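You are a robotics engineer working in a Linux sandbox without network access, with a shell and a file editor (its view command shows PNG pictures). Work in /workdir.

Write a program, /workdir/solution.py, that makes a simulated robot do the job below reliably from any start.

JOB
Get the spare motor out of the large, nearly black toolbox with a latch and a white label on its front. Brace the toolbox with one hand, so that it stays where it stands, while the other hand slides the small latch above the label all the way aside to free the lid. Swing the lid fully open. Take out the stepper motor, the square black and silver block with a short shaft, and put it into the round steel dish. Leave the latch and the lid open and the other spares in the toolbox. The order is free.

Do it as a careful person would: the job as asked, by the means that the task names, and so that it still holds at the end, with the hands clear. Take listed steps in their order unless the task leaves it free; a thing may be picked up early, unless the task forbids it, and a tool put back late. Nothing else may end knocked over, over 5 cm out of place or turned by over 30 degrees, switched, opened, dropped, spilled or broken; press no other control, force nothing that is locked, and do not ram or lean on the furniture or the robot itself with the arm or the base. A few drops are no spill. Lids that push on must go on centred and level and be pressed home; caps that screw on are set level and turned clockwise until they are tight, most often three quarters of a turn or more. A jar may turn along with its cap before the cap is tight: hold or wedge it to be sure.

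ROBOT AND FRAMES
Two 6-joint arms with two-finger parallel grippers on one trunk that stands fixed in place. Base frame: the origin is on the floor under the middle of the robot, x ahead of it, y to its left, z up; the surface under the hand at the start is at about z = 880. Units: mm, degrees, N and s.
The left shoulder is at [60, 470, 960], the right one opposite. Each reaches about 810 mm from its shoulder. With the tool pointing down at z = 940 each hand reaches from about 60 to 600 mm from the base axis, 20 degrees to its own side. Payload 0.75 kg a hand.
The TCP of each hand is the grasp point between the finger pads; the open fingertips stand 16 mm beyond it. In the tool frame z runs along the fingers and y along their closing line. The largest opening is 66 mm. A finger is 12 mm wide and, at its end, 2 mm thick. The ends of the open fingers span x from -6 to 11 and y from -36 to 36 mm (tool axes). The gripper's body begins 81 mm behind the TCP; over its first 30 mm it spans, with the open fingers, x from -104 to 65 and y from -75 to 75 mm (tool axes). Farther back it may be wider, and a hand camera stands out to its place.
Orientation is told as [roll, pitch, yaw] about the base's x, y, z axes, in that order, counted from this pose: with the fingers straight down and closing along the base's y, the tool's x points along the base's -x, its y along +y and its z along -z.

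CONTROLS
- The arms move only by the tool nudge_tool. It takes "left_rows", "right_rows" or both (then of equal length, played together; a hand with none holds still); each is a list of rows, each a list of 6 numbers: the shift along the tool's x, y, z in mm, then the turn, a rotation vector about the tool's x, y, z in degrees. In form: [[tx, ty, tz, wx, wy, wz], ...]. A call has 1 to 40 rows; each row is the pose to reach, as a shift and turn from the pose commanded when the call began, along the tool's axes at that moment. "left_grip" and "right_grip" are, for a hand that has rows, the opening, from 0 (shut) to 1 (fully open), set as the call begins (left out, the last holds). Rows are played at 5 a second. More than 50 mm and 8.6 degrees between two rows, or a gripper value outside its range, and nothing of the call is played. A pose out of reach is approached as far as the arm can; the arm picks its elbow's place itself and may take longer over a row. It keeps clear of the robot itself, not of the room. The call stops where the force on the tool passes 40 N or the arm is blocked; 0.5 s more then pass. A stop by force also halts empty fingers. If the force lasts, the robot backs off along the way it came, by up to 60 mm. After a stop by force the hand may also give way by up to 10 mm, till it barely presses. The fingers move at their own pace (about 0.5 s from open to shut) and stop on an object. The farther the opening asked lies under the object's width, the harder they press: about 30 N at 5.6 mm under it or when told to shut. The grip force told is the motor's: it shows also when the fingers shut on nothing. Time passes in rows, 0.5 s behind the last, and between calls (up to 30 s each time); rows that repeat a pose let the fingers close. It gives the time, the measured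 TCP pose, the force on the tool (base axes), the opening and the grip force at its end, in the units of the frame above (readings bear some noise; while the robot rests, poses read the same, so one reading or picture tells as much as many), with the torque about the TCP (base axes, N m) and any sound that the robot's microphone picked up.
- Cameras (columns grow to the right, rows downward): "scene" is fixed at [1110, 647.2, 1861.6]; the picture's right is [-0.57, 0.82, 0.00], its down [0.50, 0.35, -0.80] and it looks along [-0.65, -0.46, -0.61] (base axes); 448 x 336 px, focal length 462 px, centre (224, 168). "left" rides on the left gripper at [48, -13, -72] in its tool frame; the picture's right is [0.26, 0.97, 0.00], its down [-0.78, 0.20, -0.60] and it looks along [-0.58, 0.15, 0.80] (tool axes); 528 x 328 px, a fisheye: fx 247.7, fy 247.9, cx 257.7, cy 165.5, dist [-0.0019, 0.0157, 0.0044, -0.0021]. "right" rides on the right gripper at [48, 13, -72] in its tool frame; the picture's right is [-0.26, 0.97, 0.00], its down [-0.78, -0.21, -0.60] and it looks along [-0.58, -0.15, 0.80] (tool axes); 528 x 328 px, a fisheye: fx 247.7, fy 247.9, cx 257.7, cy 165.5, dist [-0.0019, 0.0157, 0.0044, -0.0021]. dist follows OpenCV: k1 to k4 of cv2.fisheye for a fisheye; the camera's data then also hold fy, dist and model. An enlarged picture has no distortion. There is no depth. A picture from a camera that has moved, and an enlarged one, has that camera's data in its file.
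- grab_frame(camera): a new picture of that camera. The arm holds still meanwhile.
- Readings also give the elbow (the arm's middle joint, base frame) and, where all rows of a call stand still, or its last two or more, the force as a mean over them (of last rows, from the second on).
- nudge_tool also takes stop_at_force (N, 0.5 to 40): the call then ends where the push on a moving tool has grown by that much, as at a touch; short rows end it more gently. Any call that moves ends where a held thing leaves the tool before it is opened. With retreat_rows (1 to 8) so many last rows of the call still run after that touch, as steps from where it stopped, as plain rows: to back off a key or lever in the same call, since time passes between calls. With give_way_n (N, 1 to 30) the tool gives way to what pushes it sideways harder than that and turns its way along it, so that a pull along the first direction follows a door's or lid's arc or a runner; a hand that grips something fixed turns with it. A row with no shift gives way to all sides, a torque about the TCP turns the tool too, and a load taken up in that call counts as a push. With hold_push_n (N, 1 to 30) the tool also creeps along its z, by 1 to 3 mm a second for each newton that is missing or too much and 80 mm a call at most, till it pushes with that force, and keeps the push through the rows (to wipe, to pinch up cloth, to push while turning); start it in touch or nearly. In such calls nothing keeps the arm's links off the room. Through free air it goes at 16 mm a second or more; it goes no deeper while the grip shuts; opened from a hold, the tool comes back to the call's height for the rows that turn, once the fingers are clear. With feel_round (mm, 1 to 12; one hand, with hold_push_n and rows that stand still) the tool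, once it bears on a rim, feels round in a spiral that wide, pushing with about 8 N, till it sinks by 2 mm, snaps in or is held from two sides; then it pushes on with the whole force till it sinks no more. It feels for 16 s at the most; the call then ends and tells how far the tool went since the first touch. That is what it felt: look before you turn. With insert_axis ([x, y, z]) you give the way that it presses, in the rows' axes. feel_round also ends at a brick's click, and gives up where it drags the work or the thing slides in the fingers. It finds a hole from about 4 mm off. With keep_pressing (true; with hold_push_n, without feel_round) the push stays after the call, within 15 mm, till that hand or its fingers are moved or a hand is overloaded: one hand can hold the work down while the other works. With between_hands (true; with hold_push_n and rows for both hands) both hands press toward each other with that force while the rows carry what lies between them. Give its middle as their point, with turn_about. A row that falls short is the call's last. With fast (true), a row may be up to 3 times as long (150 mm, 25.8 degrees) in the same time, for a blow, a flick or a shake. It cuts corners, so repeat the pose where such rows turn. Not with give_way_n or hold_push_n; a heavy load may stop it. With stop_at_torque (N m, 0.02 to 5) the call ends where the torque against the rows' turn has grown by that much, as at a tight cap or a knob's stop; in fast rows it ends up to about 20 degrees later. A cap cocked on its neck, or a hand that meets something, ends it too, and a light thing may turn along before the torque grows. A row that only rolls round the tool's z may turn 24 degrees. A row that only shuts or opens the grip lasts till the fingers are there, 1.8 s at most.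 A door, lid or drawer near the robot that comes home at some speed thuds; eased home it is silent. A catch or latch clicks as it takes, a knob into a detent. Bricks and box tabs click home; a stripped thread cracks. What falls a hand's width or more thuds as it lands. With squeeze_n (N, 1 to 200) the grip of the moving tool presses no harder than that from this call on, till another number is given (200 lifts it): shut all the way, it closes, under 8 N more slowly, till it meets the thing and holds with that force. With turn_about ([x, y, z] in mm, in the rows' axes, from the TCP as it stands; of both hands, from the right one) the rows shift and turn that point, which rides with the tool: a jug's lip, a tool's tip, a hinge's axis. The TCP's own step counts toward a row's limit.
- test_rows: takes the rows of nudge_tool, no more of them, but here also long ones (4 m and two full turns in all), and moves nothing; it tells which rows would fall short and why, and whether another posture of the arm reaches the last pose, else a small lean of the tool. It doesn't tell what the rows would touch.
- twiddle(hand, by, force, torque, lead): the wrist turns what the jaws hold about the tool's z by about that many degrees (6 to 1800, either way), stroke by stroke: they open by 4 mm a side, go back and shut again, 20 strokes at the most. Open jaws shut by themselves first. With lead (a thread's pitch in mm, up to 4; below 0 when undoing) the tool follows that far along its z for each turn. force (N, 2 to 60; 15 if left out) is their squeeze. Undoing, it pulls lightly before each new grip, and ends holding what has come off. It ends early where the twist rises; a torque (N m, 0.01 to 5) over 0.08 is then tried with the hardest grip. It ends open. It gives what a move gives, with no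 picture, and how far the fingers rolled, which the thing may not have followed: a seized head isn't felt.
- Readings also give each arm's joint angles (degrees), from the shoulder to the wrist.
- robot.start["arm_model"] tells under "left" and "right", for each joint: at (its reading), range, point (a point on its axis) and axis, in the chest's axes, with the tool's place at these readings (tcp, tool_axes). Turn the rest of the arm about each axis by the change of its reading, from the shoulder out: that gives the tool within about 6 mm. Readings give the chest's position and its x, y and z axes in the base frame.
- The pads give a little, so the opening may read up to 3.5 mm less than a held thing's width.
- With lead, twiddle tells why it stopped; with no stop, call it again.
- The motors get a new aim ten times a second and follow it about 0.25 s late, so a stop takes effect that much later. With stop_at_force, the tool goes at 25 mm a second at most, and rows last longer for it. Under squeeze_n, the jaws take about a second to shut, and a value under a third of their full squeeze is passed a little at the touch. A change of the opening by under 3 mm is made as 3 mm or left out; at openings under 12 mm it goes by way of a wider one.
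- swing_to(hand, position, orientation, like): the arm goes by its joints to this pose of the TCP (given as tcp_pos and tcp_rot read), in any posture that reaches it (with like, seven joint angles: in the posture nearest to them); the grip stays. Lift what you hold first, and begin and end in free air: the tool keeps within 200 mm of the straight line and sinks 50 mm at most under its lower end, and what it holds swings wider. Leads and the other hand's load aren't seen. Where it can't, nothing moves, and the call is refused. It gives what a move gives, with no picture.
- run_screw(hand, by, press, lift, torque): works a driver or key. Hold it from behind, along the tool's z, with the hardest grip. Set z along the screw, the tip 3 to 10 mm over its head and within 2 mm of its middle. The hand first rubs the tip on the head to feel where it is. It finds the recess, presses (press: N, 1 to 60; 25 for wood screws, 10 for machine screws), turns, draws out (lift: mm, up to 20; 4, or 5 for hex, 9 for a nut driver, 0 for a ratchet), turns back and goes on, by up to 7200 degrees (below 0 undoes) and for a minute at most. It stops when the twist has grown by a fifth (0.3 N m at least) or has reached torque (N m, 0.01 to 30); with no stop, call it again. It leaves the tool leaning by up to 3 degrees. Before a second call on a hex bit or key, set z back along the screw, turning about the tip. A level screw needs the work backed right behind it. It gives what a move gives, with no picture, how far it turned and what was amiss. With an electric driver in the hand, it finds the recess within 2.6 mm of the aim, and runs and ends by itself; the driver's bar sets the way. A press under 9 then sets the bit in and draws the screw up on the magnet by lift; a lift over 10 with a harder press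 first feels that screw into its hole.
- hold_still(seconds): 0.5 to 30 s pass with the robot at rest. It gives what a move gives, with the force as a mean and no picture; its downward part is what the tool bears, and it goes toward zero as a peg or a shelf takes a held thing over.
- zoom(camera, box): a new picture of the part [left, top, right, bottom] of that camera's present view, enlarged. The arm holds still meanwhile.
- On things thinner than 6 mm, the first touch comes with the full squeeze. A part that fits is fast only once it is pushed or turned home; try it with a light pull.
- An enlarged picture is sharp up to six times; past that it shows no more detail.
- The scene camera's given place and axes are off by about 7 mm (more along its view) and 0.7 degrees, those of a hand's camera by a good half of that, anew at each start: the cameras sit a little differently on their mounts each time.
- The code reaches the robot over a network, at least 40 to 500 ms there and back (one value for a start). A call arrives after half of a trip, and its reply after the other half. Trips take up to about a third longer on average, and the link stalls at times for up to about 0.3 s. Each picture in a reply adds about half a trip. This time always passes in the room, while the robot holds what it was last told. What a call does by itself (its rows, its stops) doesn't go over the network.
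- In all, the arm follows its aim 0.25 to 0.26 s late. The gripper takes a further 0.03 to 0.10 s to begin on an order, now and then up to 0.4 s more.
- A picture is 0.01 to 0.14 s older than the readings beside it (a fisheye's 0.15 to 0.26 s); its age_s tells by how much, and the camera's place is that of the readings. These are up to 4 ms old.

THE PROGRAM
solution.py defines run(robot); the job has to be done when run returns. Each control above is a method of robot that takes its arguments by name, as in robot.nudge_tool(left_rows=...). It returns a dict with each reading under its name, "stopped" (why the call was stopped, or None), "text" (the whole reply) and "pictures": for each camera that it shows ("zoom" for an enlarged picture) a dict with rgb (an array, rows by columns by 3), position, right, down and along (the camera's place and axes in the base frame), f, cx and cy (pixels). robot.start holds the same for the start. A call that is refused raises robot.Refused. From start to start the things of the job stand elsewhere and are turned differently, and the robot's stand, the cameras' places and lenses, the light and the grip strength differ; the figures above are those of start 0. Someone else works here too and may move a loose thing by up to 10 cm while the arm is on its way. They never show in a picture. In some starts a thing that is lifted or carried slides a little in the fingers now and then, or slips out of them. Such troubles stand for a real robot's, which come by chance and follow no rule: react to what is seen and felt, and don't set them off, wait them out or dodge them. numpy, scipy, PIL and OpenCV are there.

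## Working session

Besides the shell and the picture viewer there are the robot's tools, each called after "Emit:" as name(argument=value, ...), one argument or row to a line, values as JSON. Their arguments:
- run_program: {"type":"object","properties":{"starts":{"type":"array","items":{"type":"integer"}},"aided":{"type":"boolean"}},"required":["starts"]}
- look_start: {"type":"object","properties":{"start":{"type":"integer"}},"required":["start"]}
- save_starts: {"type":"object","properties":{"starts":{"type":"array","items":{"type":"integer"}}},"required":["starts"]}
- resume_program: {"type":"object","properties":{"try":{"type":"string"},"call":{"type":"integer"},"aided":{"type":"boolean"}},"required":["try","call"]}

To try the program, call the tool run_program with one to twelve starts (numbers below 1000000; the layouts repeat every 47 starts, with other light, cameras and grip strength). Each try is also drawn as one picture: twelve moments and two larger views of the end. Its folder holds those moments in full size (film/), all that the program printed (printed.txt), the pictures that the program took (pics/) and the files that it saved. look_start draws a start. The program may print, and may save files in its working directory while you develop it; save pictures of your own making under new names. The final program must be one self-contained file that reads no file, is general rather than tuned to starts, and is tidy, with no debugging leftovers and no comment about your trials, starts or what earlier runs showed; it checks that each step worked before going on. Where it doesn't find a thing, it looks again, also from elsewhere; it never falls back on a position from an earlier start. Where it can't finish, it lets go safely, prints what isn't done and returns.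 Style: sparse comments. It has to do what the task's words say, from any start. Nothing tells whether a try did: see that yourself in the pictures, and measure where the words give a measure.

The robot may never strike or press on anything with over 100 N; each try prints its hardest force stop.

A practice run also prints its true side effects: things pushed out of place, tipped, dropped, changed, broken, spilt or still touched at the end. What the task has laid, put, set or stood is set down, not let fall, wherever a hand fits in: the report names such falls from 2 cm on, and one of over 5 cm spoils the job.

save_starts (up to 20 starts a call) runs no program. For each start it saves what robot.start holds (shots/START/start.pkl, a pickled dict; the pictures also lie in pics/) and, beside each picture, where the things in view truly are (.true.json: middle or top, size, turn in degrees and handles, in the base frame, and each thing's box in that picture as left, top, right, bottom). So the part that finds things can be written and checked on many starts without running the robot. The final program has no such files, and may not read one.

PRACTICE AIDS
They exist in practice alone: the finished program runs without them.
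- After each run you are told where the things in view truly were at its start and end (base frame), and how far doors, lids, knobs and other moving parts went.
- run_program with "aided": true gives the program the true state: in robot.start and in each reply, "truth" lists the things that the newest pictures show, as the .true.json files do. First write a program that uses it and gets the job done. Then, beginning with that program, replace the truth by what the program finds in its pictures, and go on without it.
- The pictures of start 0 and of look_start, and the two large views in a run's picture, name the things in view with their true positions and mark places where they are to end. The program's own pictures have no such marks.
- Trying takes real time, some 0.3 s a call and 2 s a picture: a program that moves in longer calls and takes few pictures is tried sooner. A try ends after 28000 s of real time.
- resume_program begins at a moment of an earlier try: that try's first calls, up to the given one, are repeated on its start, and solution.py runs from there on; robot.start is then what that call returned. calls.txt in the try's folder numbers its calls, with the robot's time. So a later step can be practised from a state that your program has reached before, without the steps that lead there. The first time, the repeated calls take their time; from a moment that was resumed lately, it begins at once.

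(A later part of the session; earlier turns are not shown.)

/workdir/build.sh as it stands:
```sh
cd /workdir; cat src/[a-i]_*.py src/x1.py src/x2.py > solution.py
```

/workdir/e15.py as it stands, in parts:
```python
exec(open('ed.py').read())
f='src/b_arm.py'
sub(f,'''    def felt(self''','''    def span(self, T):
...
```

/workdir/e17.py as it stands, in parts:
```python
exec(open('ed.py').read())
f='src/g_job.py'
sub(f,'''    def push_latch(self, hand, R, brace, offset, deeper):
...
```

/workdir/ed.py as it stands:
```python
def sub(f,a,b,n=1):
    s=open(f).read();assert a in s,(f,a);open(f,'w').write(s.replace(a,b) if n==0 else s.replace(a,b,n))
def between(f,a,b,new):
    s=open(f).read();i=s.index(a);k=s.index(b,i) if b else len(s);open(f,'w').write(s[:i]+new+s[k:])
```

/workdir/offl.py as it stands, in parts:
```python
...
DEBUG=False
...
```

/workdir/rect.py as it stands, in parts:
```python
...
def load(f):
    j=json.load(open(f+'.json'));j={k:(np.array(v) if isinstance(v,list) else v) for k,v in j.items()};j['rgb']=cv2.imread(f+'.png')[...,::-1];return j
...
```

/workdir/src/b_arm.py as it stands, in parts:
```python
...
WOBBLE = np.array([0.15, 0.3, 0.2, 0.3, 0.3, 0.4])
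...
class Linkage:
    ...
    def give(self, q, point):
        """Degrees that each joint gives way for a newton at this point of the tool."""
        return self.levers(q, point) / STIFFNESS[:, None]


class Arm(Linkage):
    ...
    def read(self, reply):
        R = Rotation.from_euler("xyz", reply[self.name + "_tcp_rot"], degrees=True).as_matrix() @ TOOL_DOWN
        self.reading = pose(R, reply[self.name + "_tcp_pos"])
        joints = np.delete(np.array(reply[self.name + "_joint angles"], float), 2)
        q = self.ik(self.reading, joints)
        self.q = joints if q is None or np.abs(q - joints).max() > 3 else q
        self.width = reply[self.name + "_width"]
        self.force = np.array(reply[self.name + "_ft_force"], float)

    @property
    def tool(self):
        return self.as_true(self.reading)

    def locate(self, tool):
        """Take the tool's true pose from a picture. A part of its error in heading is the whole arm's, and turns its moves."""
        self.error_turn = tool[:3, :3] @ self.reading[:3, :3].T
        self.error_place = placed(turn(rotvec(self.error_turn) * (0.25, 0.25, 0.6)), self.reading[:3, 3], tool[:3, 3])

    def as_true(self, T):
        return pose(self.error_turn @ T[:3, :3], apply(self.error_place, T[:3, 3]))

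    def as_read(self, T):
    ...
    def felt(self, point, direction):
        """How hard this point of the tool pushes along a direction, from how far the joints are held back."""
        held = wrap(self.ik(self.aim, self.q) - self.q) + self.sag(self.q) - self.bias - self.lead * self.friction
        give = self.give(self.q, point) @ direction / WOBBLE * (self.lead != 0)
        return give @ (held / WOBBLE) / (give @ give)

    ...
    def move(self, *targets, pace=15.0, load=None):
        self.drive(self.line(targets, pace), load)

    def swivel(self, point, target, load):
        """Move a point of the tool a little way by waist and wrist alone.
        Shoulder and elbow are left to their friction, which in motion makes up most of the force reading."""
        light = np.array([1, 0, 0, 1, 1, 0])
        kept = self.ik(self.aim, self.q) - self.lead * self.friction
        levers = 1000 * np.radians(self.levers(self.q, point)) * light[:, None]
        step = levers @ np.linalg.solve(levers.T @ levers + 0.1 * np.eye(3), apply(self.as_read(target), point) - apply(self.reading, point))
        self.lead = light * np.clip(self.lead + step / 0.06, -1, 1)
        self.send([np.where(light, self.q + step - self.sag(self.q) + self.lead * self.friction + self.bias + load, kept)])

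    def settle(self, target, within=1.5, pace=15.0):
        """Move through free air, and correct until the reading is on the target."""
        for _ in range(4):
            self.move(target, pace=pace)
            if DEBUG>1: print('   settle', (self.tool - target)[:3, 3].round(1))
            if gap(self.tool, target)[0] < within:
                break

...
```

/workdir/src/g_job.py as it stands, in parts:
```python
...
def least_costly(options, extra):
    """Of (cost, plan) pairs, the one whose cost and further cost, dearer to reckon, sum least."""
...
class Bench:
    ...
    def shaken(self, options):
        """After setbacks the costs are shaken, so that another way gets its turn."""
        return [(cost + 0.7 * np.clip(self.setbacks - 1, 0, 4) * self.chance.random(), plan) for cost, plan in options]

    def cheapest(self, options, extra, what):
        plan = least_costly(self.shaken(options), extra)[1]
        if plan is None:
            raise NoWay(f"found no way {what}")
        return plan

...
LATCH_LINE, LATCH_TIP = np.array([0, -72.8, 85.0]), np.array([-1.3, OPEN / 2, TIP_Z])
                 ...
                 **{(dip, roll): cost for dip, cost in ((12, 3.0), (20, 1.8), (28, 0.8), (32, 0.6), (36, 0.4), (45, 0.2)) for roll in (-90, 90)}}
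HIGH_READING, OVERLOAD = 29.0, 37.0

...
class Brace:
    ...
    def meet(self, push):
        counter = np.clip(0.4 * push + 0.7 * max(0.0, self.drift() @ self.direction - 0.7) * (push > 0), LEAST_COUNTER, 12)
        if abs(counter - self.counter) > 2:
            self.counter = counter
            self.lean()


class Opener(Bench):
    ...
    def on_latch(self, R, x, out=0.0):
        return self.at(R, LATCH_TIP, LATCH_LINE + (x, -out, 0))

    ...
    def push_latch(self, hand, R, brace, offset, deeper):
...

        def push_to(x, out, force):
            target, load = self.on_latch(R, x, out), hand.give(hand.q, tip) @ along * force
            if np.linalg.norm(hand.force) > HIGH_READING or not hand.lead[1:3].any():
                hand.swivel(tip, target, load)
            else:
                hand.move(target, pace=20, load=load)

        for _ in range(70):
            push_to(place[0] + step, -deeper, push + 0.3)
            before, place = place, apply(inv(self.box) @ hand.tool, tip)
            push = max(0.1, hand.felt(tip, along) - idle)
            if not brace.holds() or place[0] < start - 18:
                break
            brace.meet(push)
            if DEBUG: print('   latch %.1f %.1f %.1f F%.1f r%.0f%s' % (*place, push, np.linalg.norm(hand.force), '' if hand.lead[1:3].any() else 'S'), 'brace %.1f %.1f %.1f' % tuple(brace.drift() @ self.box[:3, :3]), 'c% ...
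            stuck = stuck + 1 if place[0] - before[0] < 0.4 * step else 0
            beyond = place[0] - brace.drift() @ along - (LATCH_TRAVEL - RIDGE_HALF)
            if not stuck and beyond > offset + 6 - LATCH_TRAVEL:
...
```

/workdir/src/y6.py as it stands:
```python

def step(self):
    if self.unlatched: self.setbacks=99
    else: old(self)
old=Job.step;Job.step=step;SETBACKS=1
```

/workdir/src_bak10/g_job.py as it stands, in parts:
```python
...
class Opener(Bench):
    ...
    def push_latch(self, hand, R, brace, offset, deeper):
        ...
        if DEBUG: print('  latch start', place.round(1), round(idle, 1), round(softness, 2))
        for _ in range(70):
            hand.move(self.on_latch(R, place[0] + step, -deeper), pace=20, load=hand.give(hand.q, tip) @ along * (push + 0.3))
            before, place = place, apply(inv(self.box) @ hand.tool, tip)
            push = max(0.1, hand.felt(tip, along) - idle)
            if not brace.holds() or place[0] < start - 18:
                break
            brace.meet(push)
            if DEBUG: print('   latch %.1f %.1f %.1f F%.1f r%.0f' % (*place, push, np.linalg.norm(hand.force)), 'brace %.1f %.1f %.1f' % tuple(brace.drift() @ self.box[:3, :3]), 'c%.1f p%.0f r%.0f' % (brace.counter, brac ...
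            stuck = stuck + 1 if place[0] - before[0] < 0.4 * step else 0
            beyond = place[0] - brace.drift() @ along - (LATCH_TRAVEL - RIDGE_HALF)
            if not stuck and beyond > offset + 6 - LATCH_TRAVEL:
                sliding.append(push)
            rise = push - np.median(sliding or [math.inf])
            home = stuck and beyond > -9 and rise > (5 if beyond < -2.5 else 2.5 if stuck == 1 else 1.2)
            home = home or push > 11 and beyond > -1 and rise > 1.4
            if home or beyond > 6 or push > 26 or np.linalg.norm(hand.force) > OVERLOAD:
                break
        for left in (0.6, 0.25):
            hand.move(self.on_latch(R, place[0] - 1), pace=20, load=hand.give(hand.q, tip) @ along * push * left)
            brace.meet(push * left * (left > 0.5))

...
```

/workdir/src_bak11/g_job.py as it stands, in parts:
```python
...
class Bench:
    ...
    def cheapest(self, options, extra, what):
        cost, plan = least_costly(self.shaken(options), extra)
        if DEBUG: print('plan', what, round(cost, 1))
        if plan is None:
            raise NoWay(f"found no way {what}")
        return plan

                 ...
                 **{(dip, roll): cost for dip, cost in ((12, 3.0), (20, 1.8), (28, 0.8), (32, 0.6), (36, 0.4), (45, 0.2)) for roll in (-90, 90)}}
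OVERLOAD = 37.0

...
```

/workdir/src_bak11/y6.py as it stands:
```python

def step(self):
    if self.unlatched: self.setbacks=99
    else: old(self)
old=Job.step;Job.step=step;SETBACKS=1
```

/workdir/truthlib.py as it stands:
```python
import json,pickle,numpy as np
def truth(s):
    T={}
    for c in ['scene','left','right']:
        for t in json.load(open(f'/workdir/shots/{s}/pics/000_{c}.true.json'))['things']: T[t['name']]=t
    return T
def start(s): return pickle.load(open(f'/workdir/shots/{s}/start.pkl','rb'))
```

```bash
cd /workdir && python3 lt.py 053_start508 053_start189 -v; cat runs/053_start508/out.txt | grep -v '^   latch' | head -90
```

```text
# 053_start189 latch right (64, 31, 0) brace [-61.  32. -90.] [-72 -32 105]
    STOP-left [-1.5  5.5  6.1] [ 9.3 -9.3 18.9] [ 7.1 -5.3 24.9] bear(28 48 [ 7.1 -5.3 24.9]) [0.5 T -1 0 0 L0.0]
  -4.6/75.4/84.4 F0.1 r16 c3.0 r26 L0.0; -1.6/75.4/84.4 F0.1 r16 c3.0 r26 L0.0; -1.1/74.9/82.7 F0.2 r18 c3.0 r26 L0.0; -0.3/74.6/81.4 F0.7 r23 c3.0 r25 L0.0; 0.0/74.4/81.9 F1.1 r13 c3.0 r25 L0.0; 0.4/74.0/82.1 F2.0 r9 c3.0 r25 L0.1; 0.6/73.7/82.6 F2.8 r18 c3.0 r25 L0.1; 1.0/73.8/82.7 F3.5 r19 c3.0 r24 L0.1; 1.3/73.4/82.0 F4.4 r24 c3.0 r23 L0.1; 2.0/72.7/83.0 F5.3 r24 c3.0 r24 L0.2; 2.3/72.5/83.4 F6.8 r24 c3.0 r24 L0.2; 2.5/72.4/83.3 F8.6 r19 c3.0 r23 L0.2; 3.2/72.1/83.4 F9.7 r23 c3.0 r23 L0.2; 3.5/72.2/83.7 F11.1 r23 c5.5 r35 L0.3; 4.2/71.9/83.3 F12.1 r26 c5.5 r34 L0.3; 4.8/71.7/83.5 F12.8 r31 c5.5 r34 L0.6; 6.6/71.4/84.4 F13.9 r9S c5.5 r34 L0.7; 7.4/71.1/84.5 F14.9 r10S c7.9 r28 L0.8; 7.9/71.1/84.5 F16.9 r18S c7.9 r33 L0.8; 9.6/71.1/85.0 F17.9 r19S c7.9 r31 L0.9; 26.9/87.4/89.2 F0.1 r6S c3.0 r26 L1.4; 29.0/74.2/86.5 F0.1 r8S c3.0 r26 L1.4; 32.0/74.0/86.2 F0.1 r7S c3.0 r26 L1.4;  {n23 S7 F18 r31 b35} [1.75 T 4 7 5 L1.4]
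  -2.8/72.8/85.8 F0.1 r15 c3.0 r25 L1.4; -0.4/73.1/86.6 F0.1 r15 c3.0 r25 L1.4; -0.3/72.5/84.0 F2.0 r21 c3.0 r25 L1.4; -0.0/72.5/83.9 F3.9 r18 c3.0 r26 L1.5; 0.8/72.4/83.8 F5.4 r5 c3.0 r25 L1.5; 1.4/72.0/84.1 F6.9 r25 c3.0 r25 L1.5; 2.4/71.0/83.9 F8.8 r16 c5.2 r39 L1.6; 3.3/70.5/84.1 F11.2 r21 c5.2 r40 L1.6; 3.6/70.4/84.1 F13.6 r27 c7.8 r33 L1.7; 5.6/70.2/84.1 F14.9 r31 c7.8 r31 L3.0; 8.5/70.5/84.0 F15.8 r8S c7.8 r31 L5.9; 11.3/70.4/84.0 F17.2 r11S c7.8 r31 L8.6; 12.7/70.7/83.9 F19.1 r21S c10.0 r30 L10.4; 16.2/71.3/84.1 F19.5 r13S c10.0 r30 L13.6; 19.1/71.9/84.3 F20.3 r16S c10.0 r30 L16.4; 37.9/89.7/87.2 F0.7 r4S c3.0 r29 L20.1;  {n16 S6 F20 r31 b40} [20.75 T 5 9 7 L20.1]
  16.9/72.0/84.9 F0.1 r16 c3.0 r27 L20.1; 18.3/72.1/85.6 F0.1 r18 c3.0 r27 L20.1; 18.8/71.4/83.2 F1.2 r24 c3.0 r27 L20.1; 18.7/71.3/83.7 F2.8 r22 c3.0 r26 L20.1; 19.6/71.2/83.8 F3.9 r28 c3.0 r26 L20.1; 19.8/71.0/83.8 F5.2 r26 c3.0 r27 L20.1; 20.7/70.2/83.7 F6.3 r23 c3.0 r26 L20.2; 21.1/69.9/83.8 F7.6 r30 c3.0 r27 L20.2; 21.3/69.7/83.9 F9.6 r9S c5.6 r30 L20.3; 21.7/69.7/83.9 F10.9 r3S c5.6 r29 L20.3; 22.4/69.4/83.9 F12.8 r10S c5.6 r29 L20.7; 22.8/69.4/84.0 F14.6 r20S c8.0 r36 L21.0; 24.7/69.4/83.9 F16.3 r11S c8.0 r35 L22.4; 26.5/69.6/83.7 F17.6 r14S c8.0 r34 L24.3; 28.0/69.6/83.7 F19.0 r15S c8.0 r34 L25.9; 30.9/69.9/84.4 F19.7 r17S c10.0 r29 L26.0; 32.8/70.0/84.3 F20.2 r19S c10.0 r31 L26.0;  {n17 S9 F20 r30 b36} [26.25 T 9 11 9 L26.0]
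# 053_start508 latch right (43, 18, 0) brace [-73.  36. -90.] [  0 -22 105]
    STOP-left [ 25.6 -20.7  19. ] [-19.6  21.6  14.8] [ 6.2  0.6 25.5] bear(28 44 [ 6.2 0.6 25.5]) [0.5 T 0 -4 -1 L0.0]
  -6.5/73.0/85.1 F0.1 r24 c3.0 r28 L0.0; -5.1/73.3/84.5 F0.1 r24 c3.0 r29 L0.0; -3.0/73.3/84.9 F0.1 r25 c3.0 r28 L0.0; -1.4/73.3/85.0 F0.1 r25 c3.0 r28 L0.0; -0.2/72.9/84.7 F1.1 r32 c3.0 r27 L0.0; -0.1/72.7/85.1 F4.1 r5S c3.0 r27 L0.0; -0.3/72.8/85.0 F6.2 r14S c3.0 r27 L0.1; -0.3/72.8/85.2 F7.5 r5S c3.0 r28 L0.1; -0.0/72.6/85.2 F7.6 r7S c3.0 r28 L0.1; -0.1/72.7/85.1 F9.3 r2S c3.0 r27 L0.1; 0.3/72.6/85.2 F9.5 r6S c3.0 r28 L0.2; 0.2/72.6/85.1 F12.4 r13S c3.0 r29 L0.2;  STOP-left [ 18.5 -13.7  16.2] [-12.4  14.3  16.5] [ 8.7 -1.7 27.6] bear(27 44 [ 8.7 -1.7 27.6]) {n12 S7 F12 r32 b29} [-0.5 T 1 -2 0 L0.3]
  -5.9/73.3/83.8 F0.1 r23 c3.0 r27 L0.3; -5.0/73.3/84.6 F0.1 r24 c3.0 r27 L0.3; -4.5/73.3/85.1 F0.2 r24 c3.0 r27 L0.3; -2.3/73.0/85.6 F0.1 r24 c3.0 r26 L0.3; -1.3/73.1/85.7 F0.1 r25 c3.0 r27 L0.3; 0.3/73.1/84.1 F0.1 r26 c3.0 r28 L0.3; 1.0/73.1/83.9 F0.3 r27 c3.0 r28 L0.3; 1.9/72.9/84.2 F1.3 r25 c3.0 r27 L0.3; 1.7/72.9/84.2 F3.3 r29 c3.0 r28 L0.3; 2.2/72.8/84.3 F4.8 r37 c3.0 r26 L0.3; 2.1/72.8/84.5 F7.0 r6S c3.0 r27 L0.4; 2.1/72.8/84.4 F9.2 r3S c3.0 r26 L0.4; 2.8/72.8/84.4 F10.0 r6S c3.0 r28 L0.4; 2.7/72.7/84.4 F12.3 r22S c3.0 r28 L0.5;  STOP-left [ 22.8 -18.6  17.1] STOP-left [ 18.  -13.6  12.7] [-2.1  7.6 16.8] STOP-left [ 17.8 -12.8  12. ] [ 1.8  3.3 17. ] [-0.2  5.4 19.5] bear(22 46 [-0.2 5.4 19.5]) {n14 S4 F12 r37 b28} [-0.25 T 2 -1 0 L0.6]
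  -5.2/73.1/87.3 F0.1 r21 c3.0 r22 L0.6; -2.5/73.1/85.3 F0.1 r26 c3.0 r23 L0.6; -0.8/72.9/85.8 F0.2 r26 c3.0 r23 L0.6; 0.5/72.5/86.0 F0.7 r25 c3.0 r23 L0.6; 1.8/72.5/86.6 F1.6 r35 c3.0 r22 L0.6; 2.2/72.4/86.8 F2.4 r18S c3.0 r23 L0.6; 2.1/72.5/86.8 F3.0 r16S c3.0 r23 L0.7; 2.2/72.5/86.8 F2.9 r3S c3.0 r24 L0.7; 2.0/72.5/86.1 F4.9 r4S c3.0 r24 L0.7; 2.4/72.4/85.8 F4.6 r12S c3.0 r23 L0.7; 2.2/72.5/85.8 F6.8 r6S c3.0 r23 L0.8; 2.9/72.4/85.8 F7.4 r9S c3.0 r23 L0.8; 3.1/72.4/85.7 F9.2 r5S c3.0 r23 L0.8; 3.8/72.2/85.8 F9.2 r6S c3.0 r23 L0.9; 3.9/72.2/86.3 F11.8 r13S c3.0 r24 L0.9; 5.7/71.9/86.0 F10.1 r5S c5.4 r36 L1.0; 5.8/72.0/86.1 F10.6 r19S c5.4 r34 L1.0; 7.7/72.1/86.1 F10.6 r8S c5.4 r34 L2.8; 8.4/72.0/86.2 F11.1 r7S c5.4 r33 L3.5; 9.1/71.9/86.4 F12.3 r12S c5.4 r33 L3.8; 9.3/72.0/86.4 F13.5 r23S c5.4 r32 L4.1; 10.8/72.0/86.6 F12.4 r11S c5.4 r32 L5.5; 12.2/72.0/86.7 F9.8 r9S c5.4 r31 L7.1; 12.3/71.9/85.3 F13.1 r27S c5.4 r30 L7.2; 13.2/71.9/83.8 F15.0 r24S c7.6 r35 L8.2; 13.4/72.0/83.9 F17.9 r30S c7.6 r33 L8.3; 15.8/72.8/84.3 F14.1 r3S c7.6 r32 L8.8; 16.7/72.8/84.4 F14.5 r7S c7.6 r31 L9.7; 18.1/72.7/84.3 F14.5 r10S c7.6 r31 L10.9; 19.4/72.6/84.4 F12.5 r4S c7.6 r31 L12.3; 20.1/72.6/84.4 F14.1 r22S c7.6 r30 L13.2; 21.1/72.6/84.6 F16.0 r25S c7.6 r28 L13.8; 22.1/72.9/84.9 F17.7 r33S c7.6 r29 L13.9; 23.2/73.1/84.8 F16.8 r31S c7.6 r28 L14.1; 25.0/73.0/85.2 F17.1 r12S c7.6 r28 L14.8;  STOP-left [-2.3  5.4  4.1] [-5.2  8.   9.9] [ 2.1  2.7 13.6] bear(21 46 [ 2.1 2.7 13.6]) {n35 S30 F18 r35 b36} [16.0 T 6 0 3 L14.9]
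  8.6/73.6/83.0 F0.7 r18S c3.0 r17 L14.9; 8.9/73.2/84.6 F0.6 r15S c3.0 r16 L14.9; 8.9/73.2/84.8 F2.5 r4S c3.0 r17 L14.9; 9.1/73.5/85.7 F2.5 r16S c3.0 r16 L14.9; 10.3/74.8/84.4 F2.6 r9S c3.0 r18 L14.9; 12.2/74.5/85.2 F1.3 r11S c3.0 r17 L14.9; 13.6/74.5/85.5 F0.1 r18S c3.0 r17 L14.9; 13.4/73.7/85.3 F1.2 r2S c3.0 r17 L14.9; 15.1/73.8/85.5 F0.1 r12S c3.0 r17 L14.9; 15.0/73.9/85.2 F0.5 r10S c3.0 r17 L14.9; 16.7/74.5/85.0 F0.6 r21S c3.0 r16 L14.9; 16.7/74.3/84.9 F1.5 r20S c3.0 r17 L14.9; 17.0/74.2/80.0 F0.3 r28S c3.0 r18 L14.9; 17.8/72.9/85.1 F1.4 r3S c3.0 r17 L14.9; 18.4/73.3/85.7 F0.1 r11S c3.0 r17 L14.9; 20.1/74.2/84.8 F1.0 r5S c3.0 r18 L14.9; 20.6/74.2/84.8 F1.1 r5S c3.0 r17 L14.9; 21.3/73.7/85.4 F1.1 r11S c3.0 r18 L14.9; 22.5/74.1/84.5 F0.4 r26S c3.0 r18 L14.9; 23.4/73.0/83.5 F0.1 r26S c3.0 r17 L14.9; 24.5/72.3/86.4 F0.1 r16S c3.0 r18 L14.9; 24.6/73.2/85.5 F0.2 r3S c3.0 r18 L14.9; 25.7/74.0/85.9 F0.1 r3S c3.0 r16 L14.9; 26.2/73.2/84.8 F1.3 r3S c3.0 r17 L14.9; 27.2/73.9/85.4 F2.1 r4S c3.0 r18 L14.9; 28.9/74.5/85.5 F0.1 r8S c3.0 r17 L14.9;  {n26 S26 F3 r28 b18} [14.25 T 5 1 3 L14.9]
  8.9/72.6/86.7 F0.1 r20S c3.0 r18 L14.9; 9.2/72.6/83.9 F0.1 r3S c3.0 r18 L14.9; 10.7/73.0/85.2 F0.1 r6S c3.0 r17 L14.9; 11.9/73.3/85.8 F0.1 r7S c3.0 r17 L14.9; 13.6/72.6/84.1 F0.1 r23S c3.0 r18 L14.9; 14.3/72.6/85.4 F0.1 r8S c3.0 r17 L14.9; 15.8/73.3/86.3 F0.1 r2S c3.0 r18 L14.9; 17.6/73.9/86.7 F0.1 r15S c3.0 r18 L14.9; 18.9/74.0/86.8 F0.1 r3S c3.0 r17 L14.9; 21.1/73.6/86.4 F0.1 r7S c3.0 r18 L14.9; 22.6/73.1/86.5 F0.1 r9S c3.0 r19 L14.9; 23.6/72.6/85.3 F0.1 r5S c3.0 r18 L14.9; 25.2/72.6/85.5 F0.1 r8S c3.0 r18 L14.9; 26.0/72.5/85.7 F0.1 r1S c3.0 r17 L14.9; 27.7/72.5/85.8 F0.1 r6S c3.0 r18 L14.9; 29.3/72.4/85.8 F0.1 r19S c3.0 r18 L14.9;  {n16 S16 F0 r23 b19} [15.75 T 4 1 3 L14.9]
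  7.0/73.2/81.9 F0.4 r22S c3.0 r16 L14.9; 7.5/71.9/82.1 F0.4 r13S c3.0 r17 L14.9; 8.1/71.2/85.3 F1.3 r13S c3.0 r18 L14.9; 9.4/71.9/85.6 F0.2 r2S c3.0 r18 L14.9; 10.8/72.0/85.7 F0.1 r16S c3.0 r18 L14.9; 11.9/72.5/85.2 F0.7 r3S c3.0 r17 L14.9; 13.1/72.9/85.0 F0.1 r4S c3.0 r18 L14.9; 13.9/72.2/84.7 F1.6 r7S c3.0 r17 L14.9; 14.3/72.6/84.9 F3.2 r12S c3.0 r17 L14.9; 15.6/73.5/85.6 F0.1 r3S c3.0 r18 L14.9; 17.4/74.3/85.9 F0.1 r17S c3.0 r18 L14.9; 18.4/74.3/83.3 F0.6 r7S c3.0 r17 L14.9; 19.5/74.3/85.0 F0.1 r14S c3.0 r18 L14.9; 19.9/74.2/85.2 F0.1 r13S c3.0 r19 L14.9; 20.7/74.3/85.0 F0.1 r16S c3.0 r17 L14.9; 21.5/73.9/84.3 F2.8 r12S c3.0 r18 L14.9; 23.1/73.1/83.6 F0.7 r16S c3.0 r18 L14.9; 24.4/72.7/83.8 F2.2 r22S c3.0 r18 L14.9; 25.4/72.6/84.6 F0.3 r10S c3.0 r18 L14.9; 26.5/72.2/84.9 F0.2 r3S c3.0 r17 L14.9; 27.9/72.1/85.0 F0.1 r5S c3.0 r18 L14.9;  {n21 S21 F3 r22 b19} [14.25 T 4 1 3 L14.9] <the latch is not all the way aside> <found no way to the latch with the t>
== survey
calib right [ 3.9 -5.3 -9.5] [1. 1.]
calib left [3.2 1.8 0.7] [0.95 1.  ]
  sight right [0.89] [105] ([580.0, 26.0, 910.0], 28)
  sight left [0.95] [150] ([583.0, 39.0, 875.0], 29)
  label 0.5 2 lid 0
  dish right 0.82 [323. 128. 892.]
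  dish left 0.66 [313. 122. 865.]
SURVEY box [556.  24.] 30 dish [318. 125.] lid 0
== latch
latch right (43, 18, 0) brace [-73.  36. -90.] [  0 -22 105]
  anchor right [-0.1  5.1  8.8] [ 2.8 -1.3  2.2] 10 4
  outline 0.77
  anchor left [-20.5  20.   32.8] [-0.5  1.3  0.3] 44 1
  brace [-73.  36. -90.] [  0 -22 105]
  anchor right [-0.  -0.6 -2.6] [-0.3  0.6  0.5] 8 4
REPLY left stopped in row 6 (left hand): the force on the tool passed its limit at 40 N (the readings are from after the stop); the commanded pose is now the measured one None 65.4 [ 14.3 -12.3   6.8]
    lean [ 25.6 -20.7  19. ]
    lean [-19.6  21.6  14.8]
    lean [ 6.2  0.6 25.5]
   bear 28 44 [ 6.2  0.6 25.5] T 0 -4 -1 L0.0
  anchor right [ 1.1  2.4 -0.3] [-0.1 -0.   1.2] 10 5
  offset 0.5 T 0 -4 -1 L0.0
== latched
  latch start [ -7.7 -73.1  85.1] 0.3 0.44
REPLY left stopped in row 2 (left hand): the force on the tool passed its limit at 40 N (the readings are from after the stop); the commanded pose is now the measured one None 64.6 [-4.6  5.  -0.7]
    lean [ 18.5 -13.7  16.2]
    lean [-12.4  14.3  16.5]
    lean [ 8.7 -1.7 27.6]
   bear 27 44 [ 8.7 -1.7 27.6] T 1 -2 0 L0.3
  anchor right [ 0.9 -0.2 -0.1] [ 0.  -0.3 -0.4] 10 4
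  offset -0.5 T 1 -2 0 L0.3
== latched
  latch start [ -7.4 -73.9  85.4] 0.2 0.45
REPLY left stopped in row 2 (left hand): the force on the tool passed its limit at 40 N (the readings are from after the stop); the commanded pose is now the measured one None 65.0 [ 3.  -2.3  2.9]
    lean [ 22.8 -18.6  17.1]
REPLY left stopped in row 2 (left hand): the force on the tool passed its limit at 40 N (the readings are from after the stop); the commanded pose is now the measured one None 64.6 [-7.1  5.  -0.7]
    lean [ 18.  -13.6  12.7]
    lean [-2.1  7.6 16.8]
REPLY left stopped in row 2 (left hand): the force on the tool passed its limit at 40 N (the readings are from after the stop); the commanded pose is now the measured one None 64.2 [-2.5  0.8  0.2]
    lean [ 17.8 -12.8  12. ]
    lean [ 1.8  3.3 17. ]
    lean [-0.2  5.4 19.5]
   bear 22 46 [-0.2  5.4 19.5] T 2 -1 0 L0.6
  anchor right [-2.2 -2.3  0.5] [ 0.   0.1 -0.6] 8 4
  offset -0.25 T 2 -1 0 L0.6
== latched
  latch start [ -8.3 -72.8  86.1] 0.1 0.45
REPLY left stopped in row 2 (left hand): the force on the tool passed its limit at 40 N (the readings are from after the stop); the commanded pose is now the measured one None 64.6 [ 1.4 -0.5  2.7]
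    lean [-2.3  5.4  4.1]
    lean [-5.2  8.   9.9]
    lean [ 2.1  2.7 13.6]
   bear 21 46 [ 2.1  2.7 13.6] T 6 0 3 L14.9
  anchor right [-10.8  -2.4  -0.1] [-0.  -0.1 -3.2] 14 3
  offset 16.0 T 6 0 3 L14.9
== latched
  latch start [  8.7 -76.2  84.5] 0.3 0.43
  anchor right [ 0.5 -1.2 -0.3] [0.  0.1 0.3] 13 3
  offset 14.25 T 5 1 3 L14.9
== latched
  latch start [  6.8 -73.8  84.5] 0.1 0.44
  anchor right [ 0.9 -0.3 -0.2] [-0.1  0.   0. ] 12 2
  offset 15.75 T 4 1 3 L14.9
== latched
  latch start [  7.  -73.7  86.2] -0.1 0.44
  anchor right [ 0.7  0.4 -0.8] [0.1 0.  0. ] 11 2
  offset 14.25 T 4 1 3 L14.9
== latched
Setback: the latch is not all the way aside
== survey
  sight right [0.8] [108] ([578.0, 28.0, 915.0], 32)
  sight left [0.96] [149] ([584.0, 43.0, 877.0], 34)
  label 0.5 2 lid 0
  dish right 0.79 [322. 126. 894.]
  dish left 0.63 [314. 121. 864.]
  outline 0.87
  anchor left [-2.5  6.8 -5.1] [-1.8  1.8  2.2] 9 3
  front 0.52
SURVEY box [566.  28.] 33 dish [318. 124.] lid 0
Setback: found no way to the latch with the toolbox braced
Not done: the latch is not aside; the lid is not fully open; the motor is not in the dish
```

```bash
cd /workdir && cat src/a_geom.py | head -150; sed -n 1,200p src/i_main.py
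```

```text
"""Open the toolbox and put its stepper motor into the steel dish. Units: mm, degrees, N."""
import contextlib
import functools
import heapq
import itertools
import math

import cv2
import numpy as np
from scipy.optimize import least_squares
from scipy.spatial.transform import Rotation

TABLE = 880.0
X, Y, Z = np.eye(3)


class Failed(Exception):
    pass


class Stopped(Failed):
    pass


class Lost(Failed):
    pass


class NoWay(Failed):
    pass


# ---------------------------------------------------------------- geometry

def unit(v):
    v = np.asarray(v, float)
    return v / np.linalg.norm(v, axis=-1, keepdims=True)


def turn(rotvec):
    return cv2.Rodrigues(np.radians(np.asarray(rotvec, float)))[0]


def rotvec(R):
    return Rotation.from_matrix(R).as_rotvec(degrees=True)


def pose(R=np.eye(3), p=(0, 0, 0)):
    T = np.eye(4)
    T[:3, :3], T[:3, 3] = R, p
    return T


def flat_pose(x, y, yaw, z=TABLE):
    return pose(turn(yaw * Z), (x, y, z))


def yaw_of(T):
    return math.degrees(math.atan2(T[1, 0], T[0, 0]))


def wrap(angle, period=360):
    return (angle + period / 2) % period - period / 2


def inv(T):
    return pose(T[:3, :3].T, -T[:3, :3].T @ T[:3, 3])


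def apply(T, points):
    return np.asarray(points, float) @ T[:3, :3].T + T[:3, 3]


def shifted(T, shift):
    return pose(T[:3, :3], T[:3, 3] + shift)


def blend(A, B, t):
    R = turn(t * rotvec(B[:3, :3] @ A[:3, :3].T)) @ A[:3, :3]
    return pose(R, (1 - t) * A[:3, 3] + t * B[:3, 3])


def gap(A, B):
    return np.linalg.norm(A[:3, 3] - B[:3, 3]), np.linalg.norm(rotvec(A[:3, :3].T @ B[:3, :3]))


def heading(azimuth):
    return np.array([math.cos(math.radians(azimuth)), math.sin(math.radians(azimuth)), 0.0])


def aimed(azimuth, dip, roll=0.0):
    """Tool axes for fingers that point along an azimuth, dipped below level; at roll 0 they close level."""
    return turn(azimuth * Z) @ turn((90 + dip) * Y) @ turn(roll * Z)


def placed(R, tool_point, at):
    return pose(R, np.asarray(at, float) - R @ tool_point)


def grid(*axes):
    return np.array(list(itertools.product(*axes)), float)


def corners(low, high):
    return grid(*zip(low, high))


def block(T, low, high):
    """An obstacle: a cuboid in the frame T."""
    low, high = np.asarray(low, float), np.asarray(high, float)
    return inv(T @ pose(p=(low + high) / 2)), (high - low) / 2


def grown(blocks, by):
    return [(frame, half + by) for frame, half in blocks]


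def distances(points, blocks):
    points, least = np.ascontiguousarray(np.transpose(points)), np.full(len(points), np.inf)
    for frame, half in blocks:
        d = np.abs(frame[:3, :3] @ points + frame[:3, 3:]) - half[:, None]
        least = np.minimum(least, np.sqrt(np.square(np.maximum(d, 0)).sum(0)) + np.minimum(d.max(0), 0))
    return least


def cheapest_way(start, end, toll, cell=30.0):
    """Points from start to end, found on a grid; toll(point) is the cost of a millimetre there, 1 or more."""
    toll_at = functools.lru_cache(None)(lambda node: toll(start + cell * np.array(node)))
    steps = [step for step in itertools.product((-1, 0, 1), repeat=3) if any(step)]
    queue, reached = [(0.0, 0.0, ((0, 0, 0),))], set()
    while queue and len(reached) < 900:
        _, spent, way = heapq.heappop(queue)
        if way[-1] in reached:
            continue
        reached.add(way[-1])
        if np.linalg.norm(start + cell * np.array(way[-1]) - end) < cell:
            return np.r_[start + cell * np.array(way[:-1]), [end]]
        for step in steps:
            node = tuple(a + b for a, b in zip(way[-1], step))
            cost = math.inf if node in reached else spent + cell * math.hypot(*step) * toll_at(node)
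            if cost < math.inf:
                heapq.heappush(queue, (cost + 2 * math.dist(start + cell * np.array(node), end), cost, (*way, node)))
    return None


def along_way(points, count):
    """So many points along a line, closer together at its ends."""
    covered = np.r_[0, np.cumsum(np.linalg.norm(np.diff(points, axis=0), axis=1))]
    t = np.arange(1, count + 1) / count
    return np.column_stack([np.interp(covered[-1] * t * t * (3 - 2 * t), covered, axis) for axis in points.T])


# ---------------------------------------------------------------- the job

LID_ANGLES = [LID_OPEN, 80, 62, 44, 22, 0]
SETBACKS, STEPS = 13, 90


class Job(Fetcher):
    def __init__(self, robot):
        super().__init__(robot)
        self.surveyed = self.opened = False

    def undone(self):
        states = {"the latch is not aside": self.unlatched, "the lid is not fully open": self.opened,
                  "the motor is not in the dish": self.laid and self.motor is not None and self.in_dish()}
        return [text for text, done in states.items() if not done]

    def take_stock(self):
        if DEBUG: stage('survey')
        for hand in self.hands:
            self.calibrate(hand)
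        self.survey(LID_ANGLES if self.lid_tries else [0])
        self.unlatched &= self.lid > 0 or not self.lid_tries
        self.surveyed, self.opened = True, self.lid == LID_OPEN
        if DEBUG: check(self)

    def step(self):
        if self.grasp:
            self.put()
        elif not self.surveyed:
            self.take_stock()
        elif not self.unlatched:
            self.slide_latch()
        elif not self.opened:
            self.open_lid()
            self.take_stock()
            if not self.opened:
                raise Failed("the lid did not come fully open")
        elif self.motor is None:
            self.seek()
        else:
            self.pick()

    def recover(self):
        """Set the motor down if it is held, get clear of things, and forget what may have changed."""
        self.surveyed = False
        if self.grasp:
            hand = self.grasp.hand
            hand.hold(hand.q)
            try:
                self.check_hold()
            except Lost:
                self.trace = apply(hand.tool @ self.grasp.held, MOTOR_MIDDLE)
                self.let_go()
        self.withdraw()
        if self.grasp:
            self.put_aside()
        self.motor = None
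        for hand in self.hands:
            self.park(hand)

    def work(self):
        troubles = (Failed, self.robot.Refused)
        for _ in range(STEPS):
            if self.surveyed and not self.undone() or self.setbacks > SETBACKS:
                break
            try:
                self.step()
            except troubles as trouble:
                print("Setback:", trouble)
                self.setbacks += 1
                for _ in range(3):
                    with contextlib.suppress(*troubles):
                        self.recover()
                        break
        if self.grasp:
            with contextlib.suppress(*troubles):
                self.put_aside()
        for hand in self.hands:
            with contextlib.suppress(*troubles):
                self.park(hand)
        print("Not done: " + "; ".join(self.undone()) if self.undone() else "Done: the toolbox is open and the motor is in the dish.")


def run(robot):
    Job(robot).work()
```

```bash
cd /workdir && cat t70.py t71.py offl.py; ls runs/053_start508
```

```text
exec(open('/workdir/solution.py').read())
import pickle,sys
f,name,a,b=sys.argv[1],sys.argv[2],int(sys.argv[3]),int(sys.argv[4])
L=[l for l in pickle.load(open('runs/%s/log.pkl'%f,'rb')) if l[0]==name]
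K=Linkage(1 if name=='right' else -1)
def tau(q,F,M):
    lev=K.levers(q,np.zeros(3));R=K.fk(q)[:3,:3]
    ax=np.array([rotvec(K.fk(q+d)[:3,:3]@R.T)/0.01 for d in 0.01*np.eye(6)])
    return lev@F+ax@np.array(M)
np.set_printoptions(formatter={'float':lambda v:'%5.2f'%v})
last=L[0][1]
for i,(n,q,c,lead,F,M,st) in enumerate(L):
    if a<=i<b: print(i,'dq',(q-last)[:5],'spring',((c-q+K.sag(q))*STIFFNESS)[:5],'read',tau(q,F,M)[:5],'ld',lead[1:3],'r%.0f'%np.linalg.norm(F),'S' if st else '')
    last=q
exec(open('t70.py').read().split('last=L')[0])
for i,(n,q,c,lead,F,M,st) in enumerate(L):
    if a<=i<b:
        lev=K.levers(q,np.zeros(3));out=heading(K.side*q[0])
        print(i,'q',q[:5],'cmd',c[:5],'F(out,tan,z) %5.1f %5.1f %5.1f'%(F@out,F@np.cross(Z,out),F[2]),'M',np.array(M),'S' if st else '')
print(K.levers(L[a][1],np.zeros(3))@np.c_[out,np.cross(Z,out),Z])
import sys,time
exec(open('/workdir/solution.py').read())
from truthlib import *
class R: pass
DEBUG=False
def job(s,cls=None,R=R):
    r=R();r.start=start(s);j=(cls or Opener)(r);T=truth(s);c=T['spares case']
    j.box=flat_pose(*c['centre'][:2],c['yaw']);j.dish=flat_pose(*T['steel parts dish']['centre'][:2],0);return j
ORDER=sorted(range(47),key=lambda s:wrap(truth(s)['spares case']['yaw']+90))
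if __name__=='__main__':
  for s in map(int,sys.argv[1:]) if sys.argv[1:] else ORDER:
    j=job(s);t=time.time();o='%2d '%s
    try:
        h,Rl,Rb,sp=j.plan_latch();b=h.partner;o+='%s%s e%.0f|%s%s e%.0f %.0fs'%(h.name[0],describe(Rl)[:2],h.effort(j.latch_poses(Rl)),tuple(int(round(v)) for v in Rb),sp[:2].astype(int),b.effort(j.brace_poses(Rb,sp)),time.time()-t)
    except Failed as e: o+=str(e)
    print(o.replace(', ',' '),end=' ;; ',flush=True)
calls.txt
film
film.png
kept.pkl
log.pkl
out.txt
pics
printed.txt
solution.py
```

```bash
cd /workdir && python3 - <<'E'
import pickle
L=[l for l in pickle.load(open('runs/053_start508/log.pkl','rb')) if l[0]=='left']
print([i for i,l in enumerate(L) if l[-1]],len(L))
E
python3 t71.py 053_start508 left 14 48
```

```text
[6, 12, 17, 20, 24, 31] 42
14 q [42.00 45.21 44.29  0.68 33.70] cmd [42.51 47.05 45.62  0.85 34.87] F(out,tan,z)  22.9   2.2  16.2 M [-0.29 -0.54  0.06] 
15 q [41.98 45.25 44.09  0.86 34.36] cmd [42.73 49.40 46.20  0.96 35.58] F(out,tan,z) -18.8   2.3  16.5 M [-0.45 -0.63  0.05] 
16 q [42.01 45.31 43.94  0.66 34.65] cmd [42.88 49.78 46.59  1.03 36.08] F(out,tan,z)   7.6   4.6  27.6 M [-0.07  0.08 -0.05] 
17 q [41.96 45.17 44.05  0.32 34.17] cmd [43.61 50.05 46.59  1.50 36.07] F(out,tan,z)   3.8   0.3   2.9 M [ 0.34  0.28  0.00] S
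18 q [41.90 44.83 44.93  0.38 33.43] cmd [42.36 46.42 45.23  0.77 34.35] F(out,tan,z)  -4.1   2.6   4.7 M [-0.36 -0.53  0.02] 
19 q [41.89 44.53 45.46  0.64 33.41] cmd [42.32 46.45 46.52  1.08 34.50] F(out,tan,z)  29.4   1.4  17.1 M [-0.26 -0.46  0.02] 
20 q [41.89 44.32 45.88  0.76 32.81] cmd [42.53 48.97 47.07  1.19 35.17] F(out,tan,z)  -8.6  -1.0  -0.7 M [ 0.13  0.11  0.03] S
21 q [41.79 44.36 45.53  0.93 33.70] cmd [42.17 46.41 46.11  1.01 33.96] F(out,tan,z)  -4.1   0.9   7.5 M [-0.08 -0.20 -0.01] 
22 q [41.72 44.40 45.47  1.41 33.94] cmd [42.20 45.79 47.05  1.62 34.67] F(out,tan,z)  22.5   1.8  12.7 M [-0.37 -0.57  0.02] 
23 q [41.74 44.36 45.54  1.32 34.10] cmd [42.42 47.95 47.56  1.72 35.29] F(out,tan,z)  -6.6   4.3  16.8 M [-0.35 -0.32 -0.02] 
24 q [41.74 44.10 46.13  1.32 33.18] cmd [42.57 48.63 47.90  1.79 35.72] F(out,tan,z)  -2.4  -1.1   0.2 M [ 0.24  0.25 -0.01] S
25 q [41.72 44.10 45.93  1.26 33.78] cmd [42.06 45.36 46.67  1.55 34.18] F(out,tan,z)  -1.0   1.5   5.0 M [-0.36 -0.50  0.07] 
26 q [41.73 43.91 46.18  1.33 34.02] cmd [42.14 45.33 47.37  1.95 34.65] F(out,tan,z)  21.8   2.3  12.0 M [-0.38 -0.55  0.01] 
27 q [41.73 43.98 46.11  1.22 34.22] cmd [42.36 47.36 47.83  2.05 35.22] F(out,tan,z)  -0.9   3.7  17.0 M [-0.43 -0.44 -0.04] 
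28 q [41.71 43.87 46.27  1.41 34.37] cmd [42.50 48.16 48.15  2.11 35.61] F(out,tan,z)  -3.7   3.9  19.5 M [-0.25 -0.46  0.00] 
29 q [41.46 43.96 46.06  1.53 34.69] cmd [43.08 48.03 48.15  2.49 35.61] F(out,tan,z)  19.5   8.9  28.6 M [ 0.38  0.29 -0.07] 
30 q [41.44 43.90 46.21  1.47 34.50] cmd [43.61 48.03 48.15  2.83 35.61] F(out,tan,z)  17.2   9.6  28.6 M [ 0.67  0.12 -0.09] 
31 q [41.46 43.85 46.24  2.08 33.94] cmd [42.96 48.03 48.15  2.41 35.61] F(out,tan,z)   1.4   0.6   2.7 M [ 0.33  0.27 -0.02] S
32 q [41.56 43.83 46.26  1.58 34.03] cmd [41.99 45.08 47.04  1.88 34.23] F(out,tan,z) -11.4   1.6   2.7 M [-0.50 -0.39 -0.01] 
33 q [41.50 43.80 46.21  1.93 34.41] cmd [41.97 44.97 47.66  2.27 34.85] F(out,tan,z)  -5.3   2.5   4.1 M [-0.36 -0.53  0.01] 
34 q [41.45 43.79 46.19  2.17 34.65] cmd [42.19 45.96 48.11  2.37 35.41] F(out,tan,z)  -9.2   2.6   9.9 M [-0.25 -0.53 -0.05] 
35 q [41.50 43.71 46.35  1.96 34.66] cmd [42.33 46.40 48.41  2.43 35.80] F(out,tan,z)  -0.2   3.4  13.6 M [-0.54 -0.45  0.00] 
36 q [41.56 43.21 46.77  2.46 35.16] cmd [41.70 42.75 46.99  2.36 35.22] F(out,tan,z)  -4.8   0.1  -4.4 M [-0.26 -0.44  0.03] 
37 q [42.21 38.97 51.09  0.28 36.03] cmd [42.48 37.08 51.99 -0.17 34.98] F(out,tan,z)  35.9   0.4   5.3 M [ 0.26  0.42 -0.04] 
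38 q [-1.01 -19.45 91.95  0.62 108.21] cmd [ 0.01 -19.80 91.97 -0.14 108.90] F(out,tan,z)  13.1  -0.9   7.8 M [-0.07 -0.48  0.01] 
39 q [39.61 -11.87 68.70  2.67 96.29] cmd [39.70 -10.36 67.40  2.92 96.37] F(out,tan,z) -11.7   1.6 -16.1 M [ 0.18  0.33 -0.04] 
40 q [48.83 15.88 76.55 -39.94 63.86] cmd [48.93 16.89 76.62 -39.99 63.40] F(out,tan,z)  -2.0  -0.1   4.0 M [ 0.13  0.34  0.29] 
41 q [-1.37 -19.69 91.29  1.15 108.83] cmd [ 0.08 -19.65 91.05  0.27 109.46] F(out,tan,z)  13.3  -1.2   9.4 M [ 0.12 -0.43  0.02] 
[[-0.50 -0.52  0.00]
 [ 0.04 -0.04 -0.72]
 [-0.08  0.07 -0.47]
 [-0.08 -0.08  0.00]
 [-0.08  0.07 -0.17]
 [ 0.00  0.00  0.00]]
```

```bash
cd /workdir && cp -r src src_bak12 && cp src_bak10/g_job.py src/g_job.py && cp src_bak10/b_arm.py src/b_arm.py && cat > e18.py <<'E'
exec(open('ed.py').read())
sub('src/b_arm.py',"""        give = self.give(self.q, point) @ direction / WOBBLE
""","""        give = self.give(self.q, point) @ direction / WOBBLE * (self.lead != 0)
""")
new=open('src_bak12/b_arm.py').read()
sw=new[new.index('    def swivel'):new.index('    def settle')]
sub('src/b_arm.py','    def settle(',sw+'    def settle(')
sub('src/g_job.py',"""        plan = least_costly""","""        plan = least_costly""") if 0 else None
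sub('src/g_job.py',"""        cost, plan = least_costly(self.shaken(options), extra)
        if DEBUG: print('plan', what, round(cost, 1))
""","""        plan = least_costly(self.shaken(options), extra)[1]
""")
sub('src/g_job.py',"OVERLOAD = 37.0","HIGH_READING, OVERLOAD = 29.0, 37.0")
sub('src/g_job.py',"""        for _ in range(70):
            hand.move(self.on_latch(R, place[0] + step, -deeper), pace=20, load=hand.give(hand.q, tip) @ along * (push + 0.3))
""","""
        def push_on(by, force):
            depth = max(deeper, place[1] - LATCH_LINE[1] + 0.4) if force > 4 else deeper
            target, load = self.on_latch(R, place[0] + by, -depth), hand.give(hand.q, tip) @ along * force
            if hand.swivelling or force > 1.5 and np.linalg.norm(hand.force) > HIGH_READING:
                hand.swivel(tip, target, load)
            else:
                hand.move(target, pace=20, load=load)

        for _ in range(70):
            push_on(step, push + 0.3)
""")
sub('src/g_job.py',"""F%.1f r%.0f' % (*place, push, np.linalg.norm(hand.force))""","""F%.1f r%.0f%s' % (*place, push, np.linalg.norm(hand.force), 'S' * hand.swivelling)""")
sub('src/g_job.py',"""or np.linalg.norm(hand.force) > OVERLOAD:""","""or hand.swivelling and np.linalg.norm(hand.force) > OVERLOAD:""")
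sub('src/g_job.py',"""            hand.move(self.on_latch(R, place[0] - 1), pace=20, load=hand.give(hand.q, tip) @ along * push * left)
""","""            push_on(-1, push * left)
""")
sub('src/g_job.py',"np.clip(0.4 * push + 0.7","np.clip(max(0.4 * push, push - 8) + 0.7")
sub('src/b_arm.py',"""    def locate(self""","""    @property
    def swivelling(self):
        return not self.lead[1:3].any()

    def locate(self""")
E
python3 e18.py && sh build.sh && python3 offl.py > o1.txt; cat o1.txt
```

```text
21 l(78 37) e0|(-123 45 90)[-72 -42] e0 6s ;; 39 l(71 37) e0|(-136 36 -90)[ 50 -32] e0 6s ;; 41 l(78 37) e0|(232 45 90)[  0 -22] e0 6s ;; 20 l(78 31) e0|(211 66 0)[ 50 -32] e0 6s ;; 27 l(71 37) e0|(199 45 -90)[ 50 -32] e0 5s ;; 42 l(71 31) e0|(210 66 0)[ 50 -32] e0 5s ;; 40 l(57 31) e0|(190 66 0)[ 50 -32] e0 6s ;; 17 l(64 31) e0|(197 66 0)[ 50 -32] e0 5s ;; 24 l(85 44) e0|(214 36 90)[ 50 -22] e0 6s ;; 19 l(85 25) e0|(206 66 0)[  0 -32] e0 6s ;;  7 l(85 25) e0|(204 66 0)[  0 -32] e0 6s ;; 34 l(78 44) e0|(196 36 90)[ 50 -22] e0 5s ;; 15 l(78 31) e0|(182 45 90)[ 50 -32] e0 6s ;; 22 l(71 31) e0|(184 45 90)[ 50 -32] e0 6s ;; 10 r(85 37) e0|(20 28 -90)[-72 -42] e0 3s ;;  5 r(85 37) e0|(21 28 -90)[-72 -42] e0 3s ;; 30 r(78 37) e0|(0 32 -90)[-72 -42] e0 3s ;;  8 r(78 37) e0|(10 36 -90)[-72 -42] e0 4s ;;  9 r(85 31) e0|(24 36 -90)[-72 -42] e0 3s ;; 23 r(78 37) e0|(4 32 -90)[-72 -42] e0 3s ;; 12 r(85 31) e0|(11 66 0)[-72 -42] e0 5s ;; 36 r(78 37) e0|(1 36 -90)[-72 -42] e0 2s ;;  0 r(78 37) e0|(2 36 -90)[-72 -42] e0 3s ;;  4 r(78 37) e0|(-7 45 -90)[-72 -42] e0 4s ;; 28 r(78 37) e0|(-8 36 -90)[-72 -42] e0 2s ;; 16 r(78 37) e0|(-13 36 -90)[-72 -42] e0 2s ;; 35 r(78 31) e0|(-3 66 0)[-72 -42] e0 4s ;; 14 r(78 37) e0|(-3 36 -90)[-72 -42] e0 2s ;; 11 r(71 37) e0|(-15 32 -90)[-72 -42] e0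 2s ;; 13 r(71 37) e0|(-12 36 -90)[-72 -42] e1 2s ;; 46 r(71 37) e0|(-1 28 -90)[-72 -42] e0 2s ;; 44 r(71 44) e0|(-6 32 -90)[-72 -42] e1 2s ;; 18 r(64 37) e0|(-9 28 -90)[-72 -42] e0 2s ;; 29 r(71 37) e0|(-19 36 -90)[-72 -42] e0 3s ;; 33 r(57 31) e0|(-21 28 -90)[-80 -42] e0 2s ;; 37 r(71 37) e0|(-5 45 -90)[-72 -42] e0 4s ;;  6 r(85 44) e2|(-15 32 -90)[-72 -42] e1 2s ;; 26 r(85 44) e1|(-11 32 -90)[-72 -42] e1 2s ;;  3 r(85 44) e1|(5 28 -90)[-72 -42] e1 2s ;; 31 r(85 44) e0|(-9 28 90)[-72 -42] e0 2s ;; 32 r(85 37) e0|(-17 28 -90)[-72 -42] e0 2s ;;  1 r(71 31) e0|(-58 32 90)[-72 -32] e1 3s ;; 45 r(78 37) e0|(-74 36 -90)[ 50 -32] e0 6s ;; 25 r(78 37) e0|(-54 36 -90)[-50 -32] e0 4s ;;  2 r(71 37) e0|(-70 36 90)[ 50 -32] e0 4s ;; 43 found no way to the latch with the toolbox braced ;; 38 r(36 25) e0|(-69 36 -90)[ 50 -22] e1 3s ;; 
```

```bash
cd /workdir && sh build.sh && cat src/y6.py >> solution.py && python3 -m py_compile solution.py
```

```text
(no output)
```

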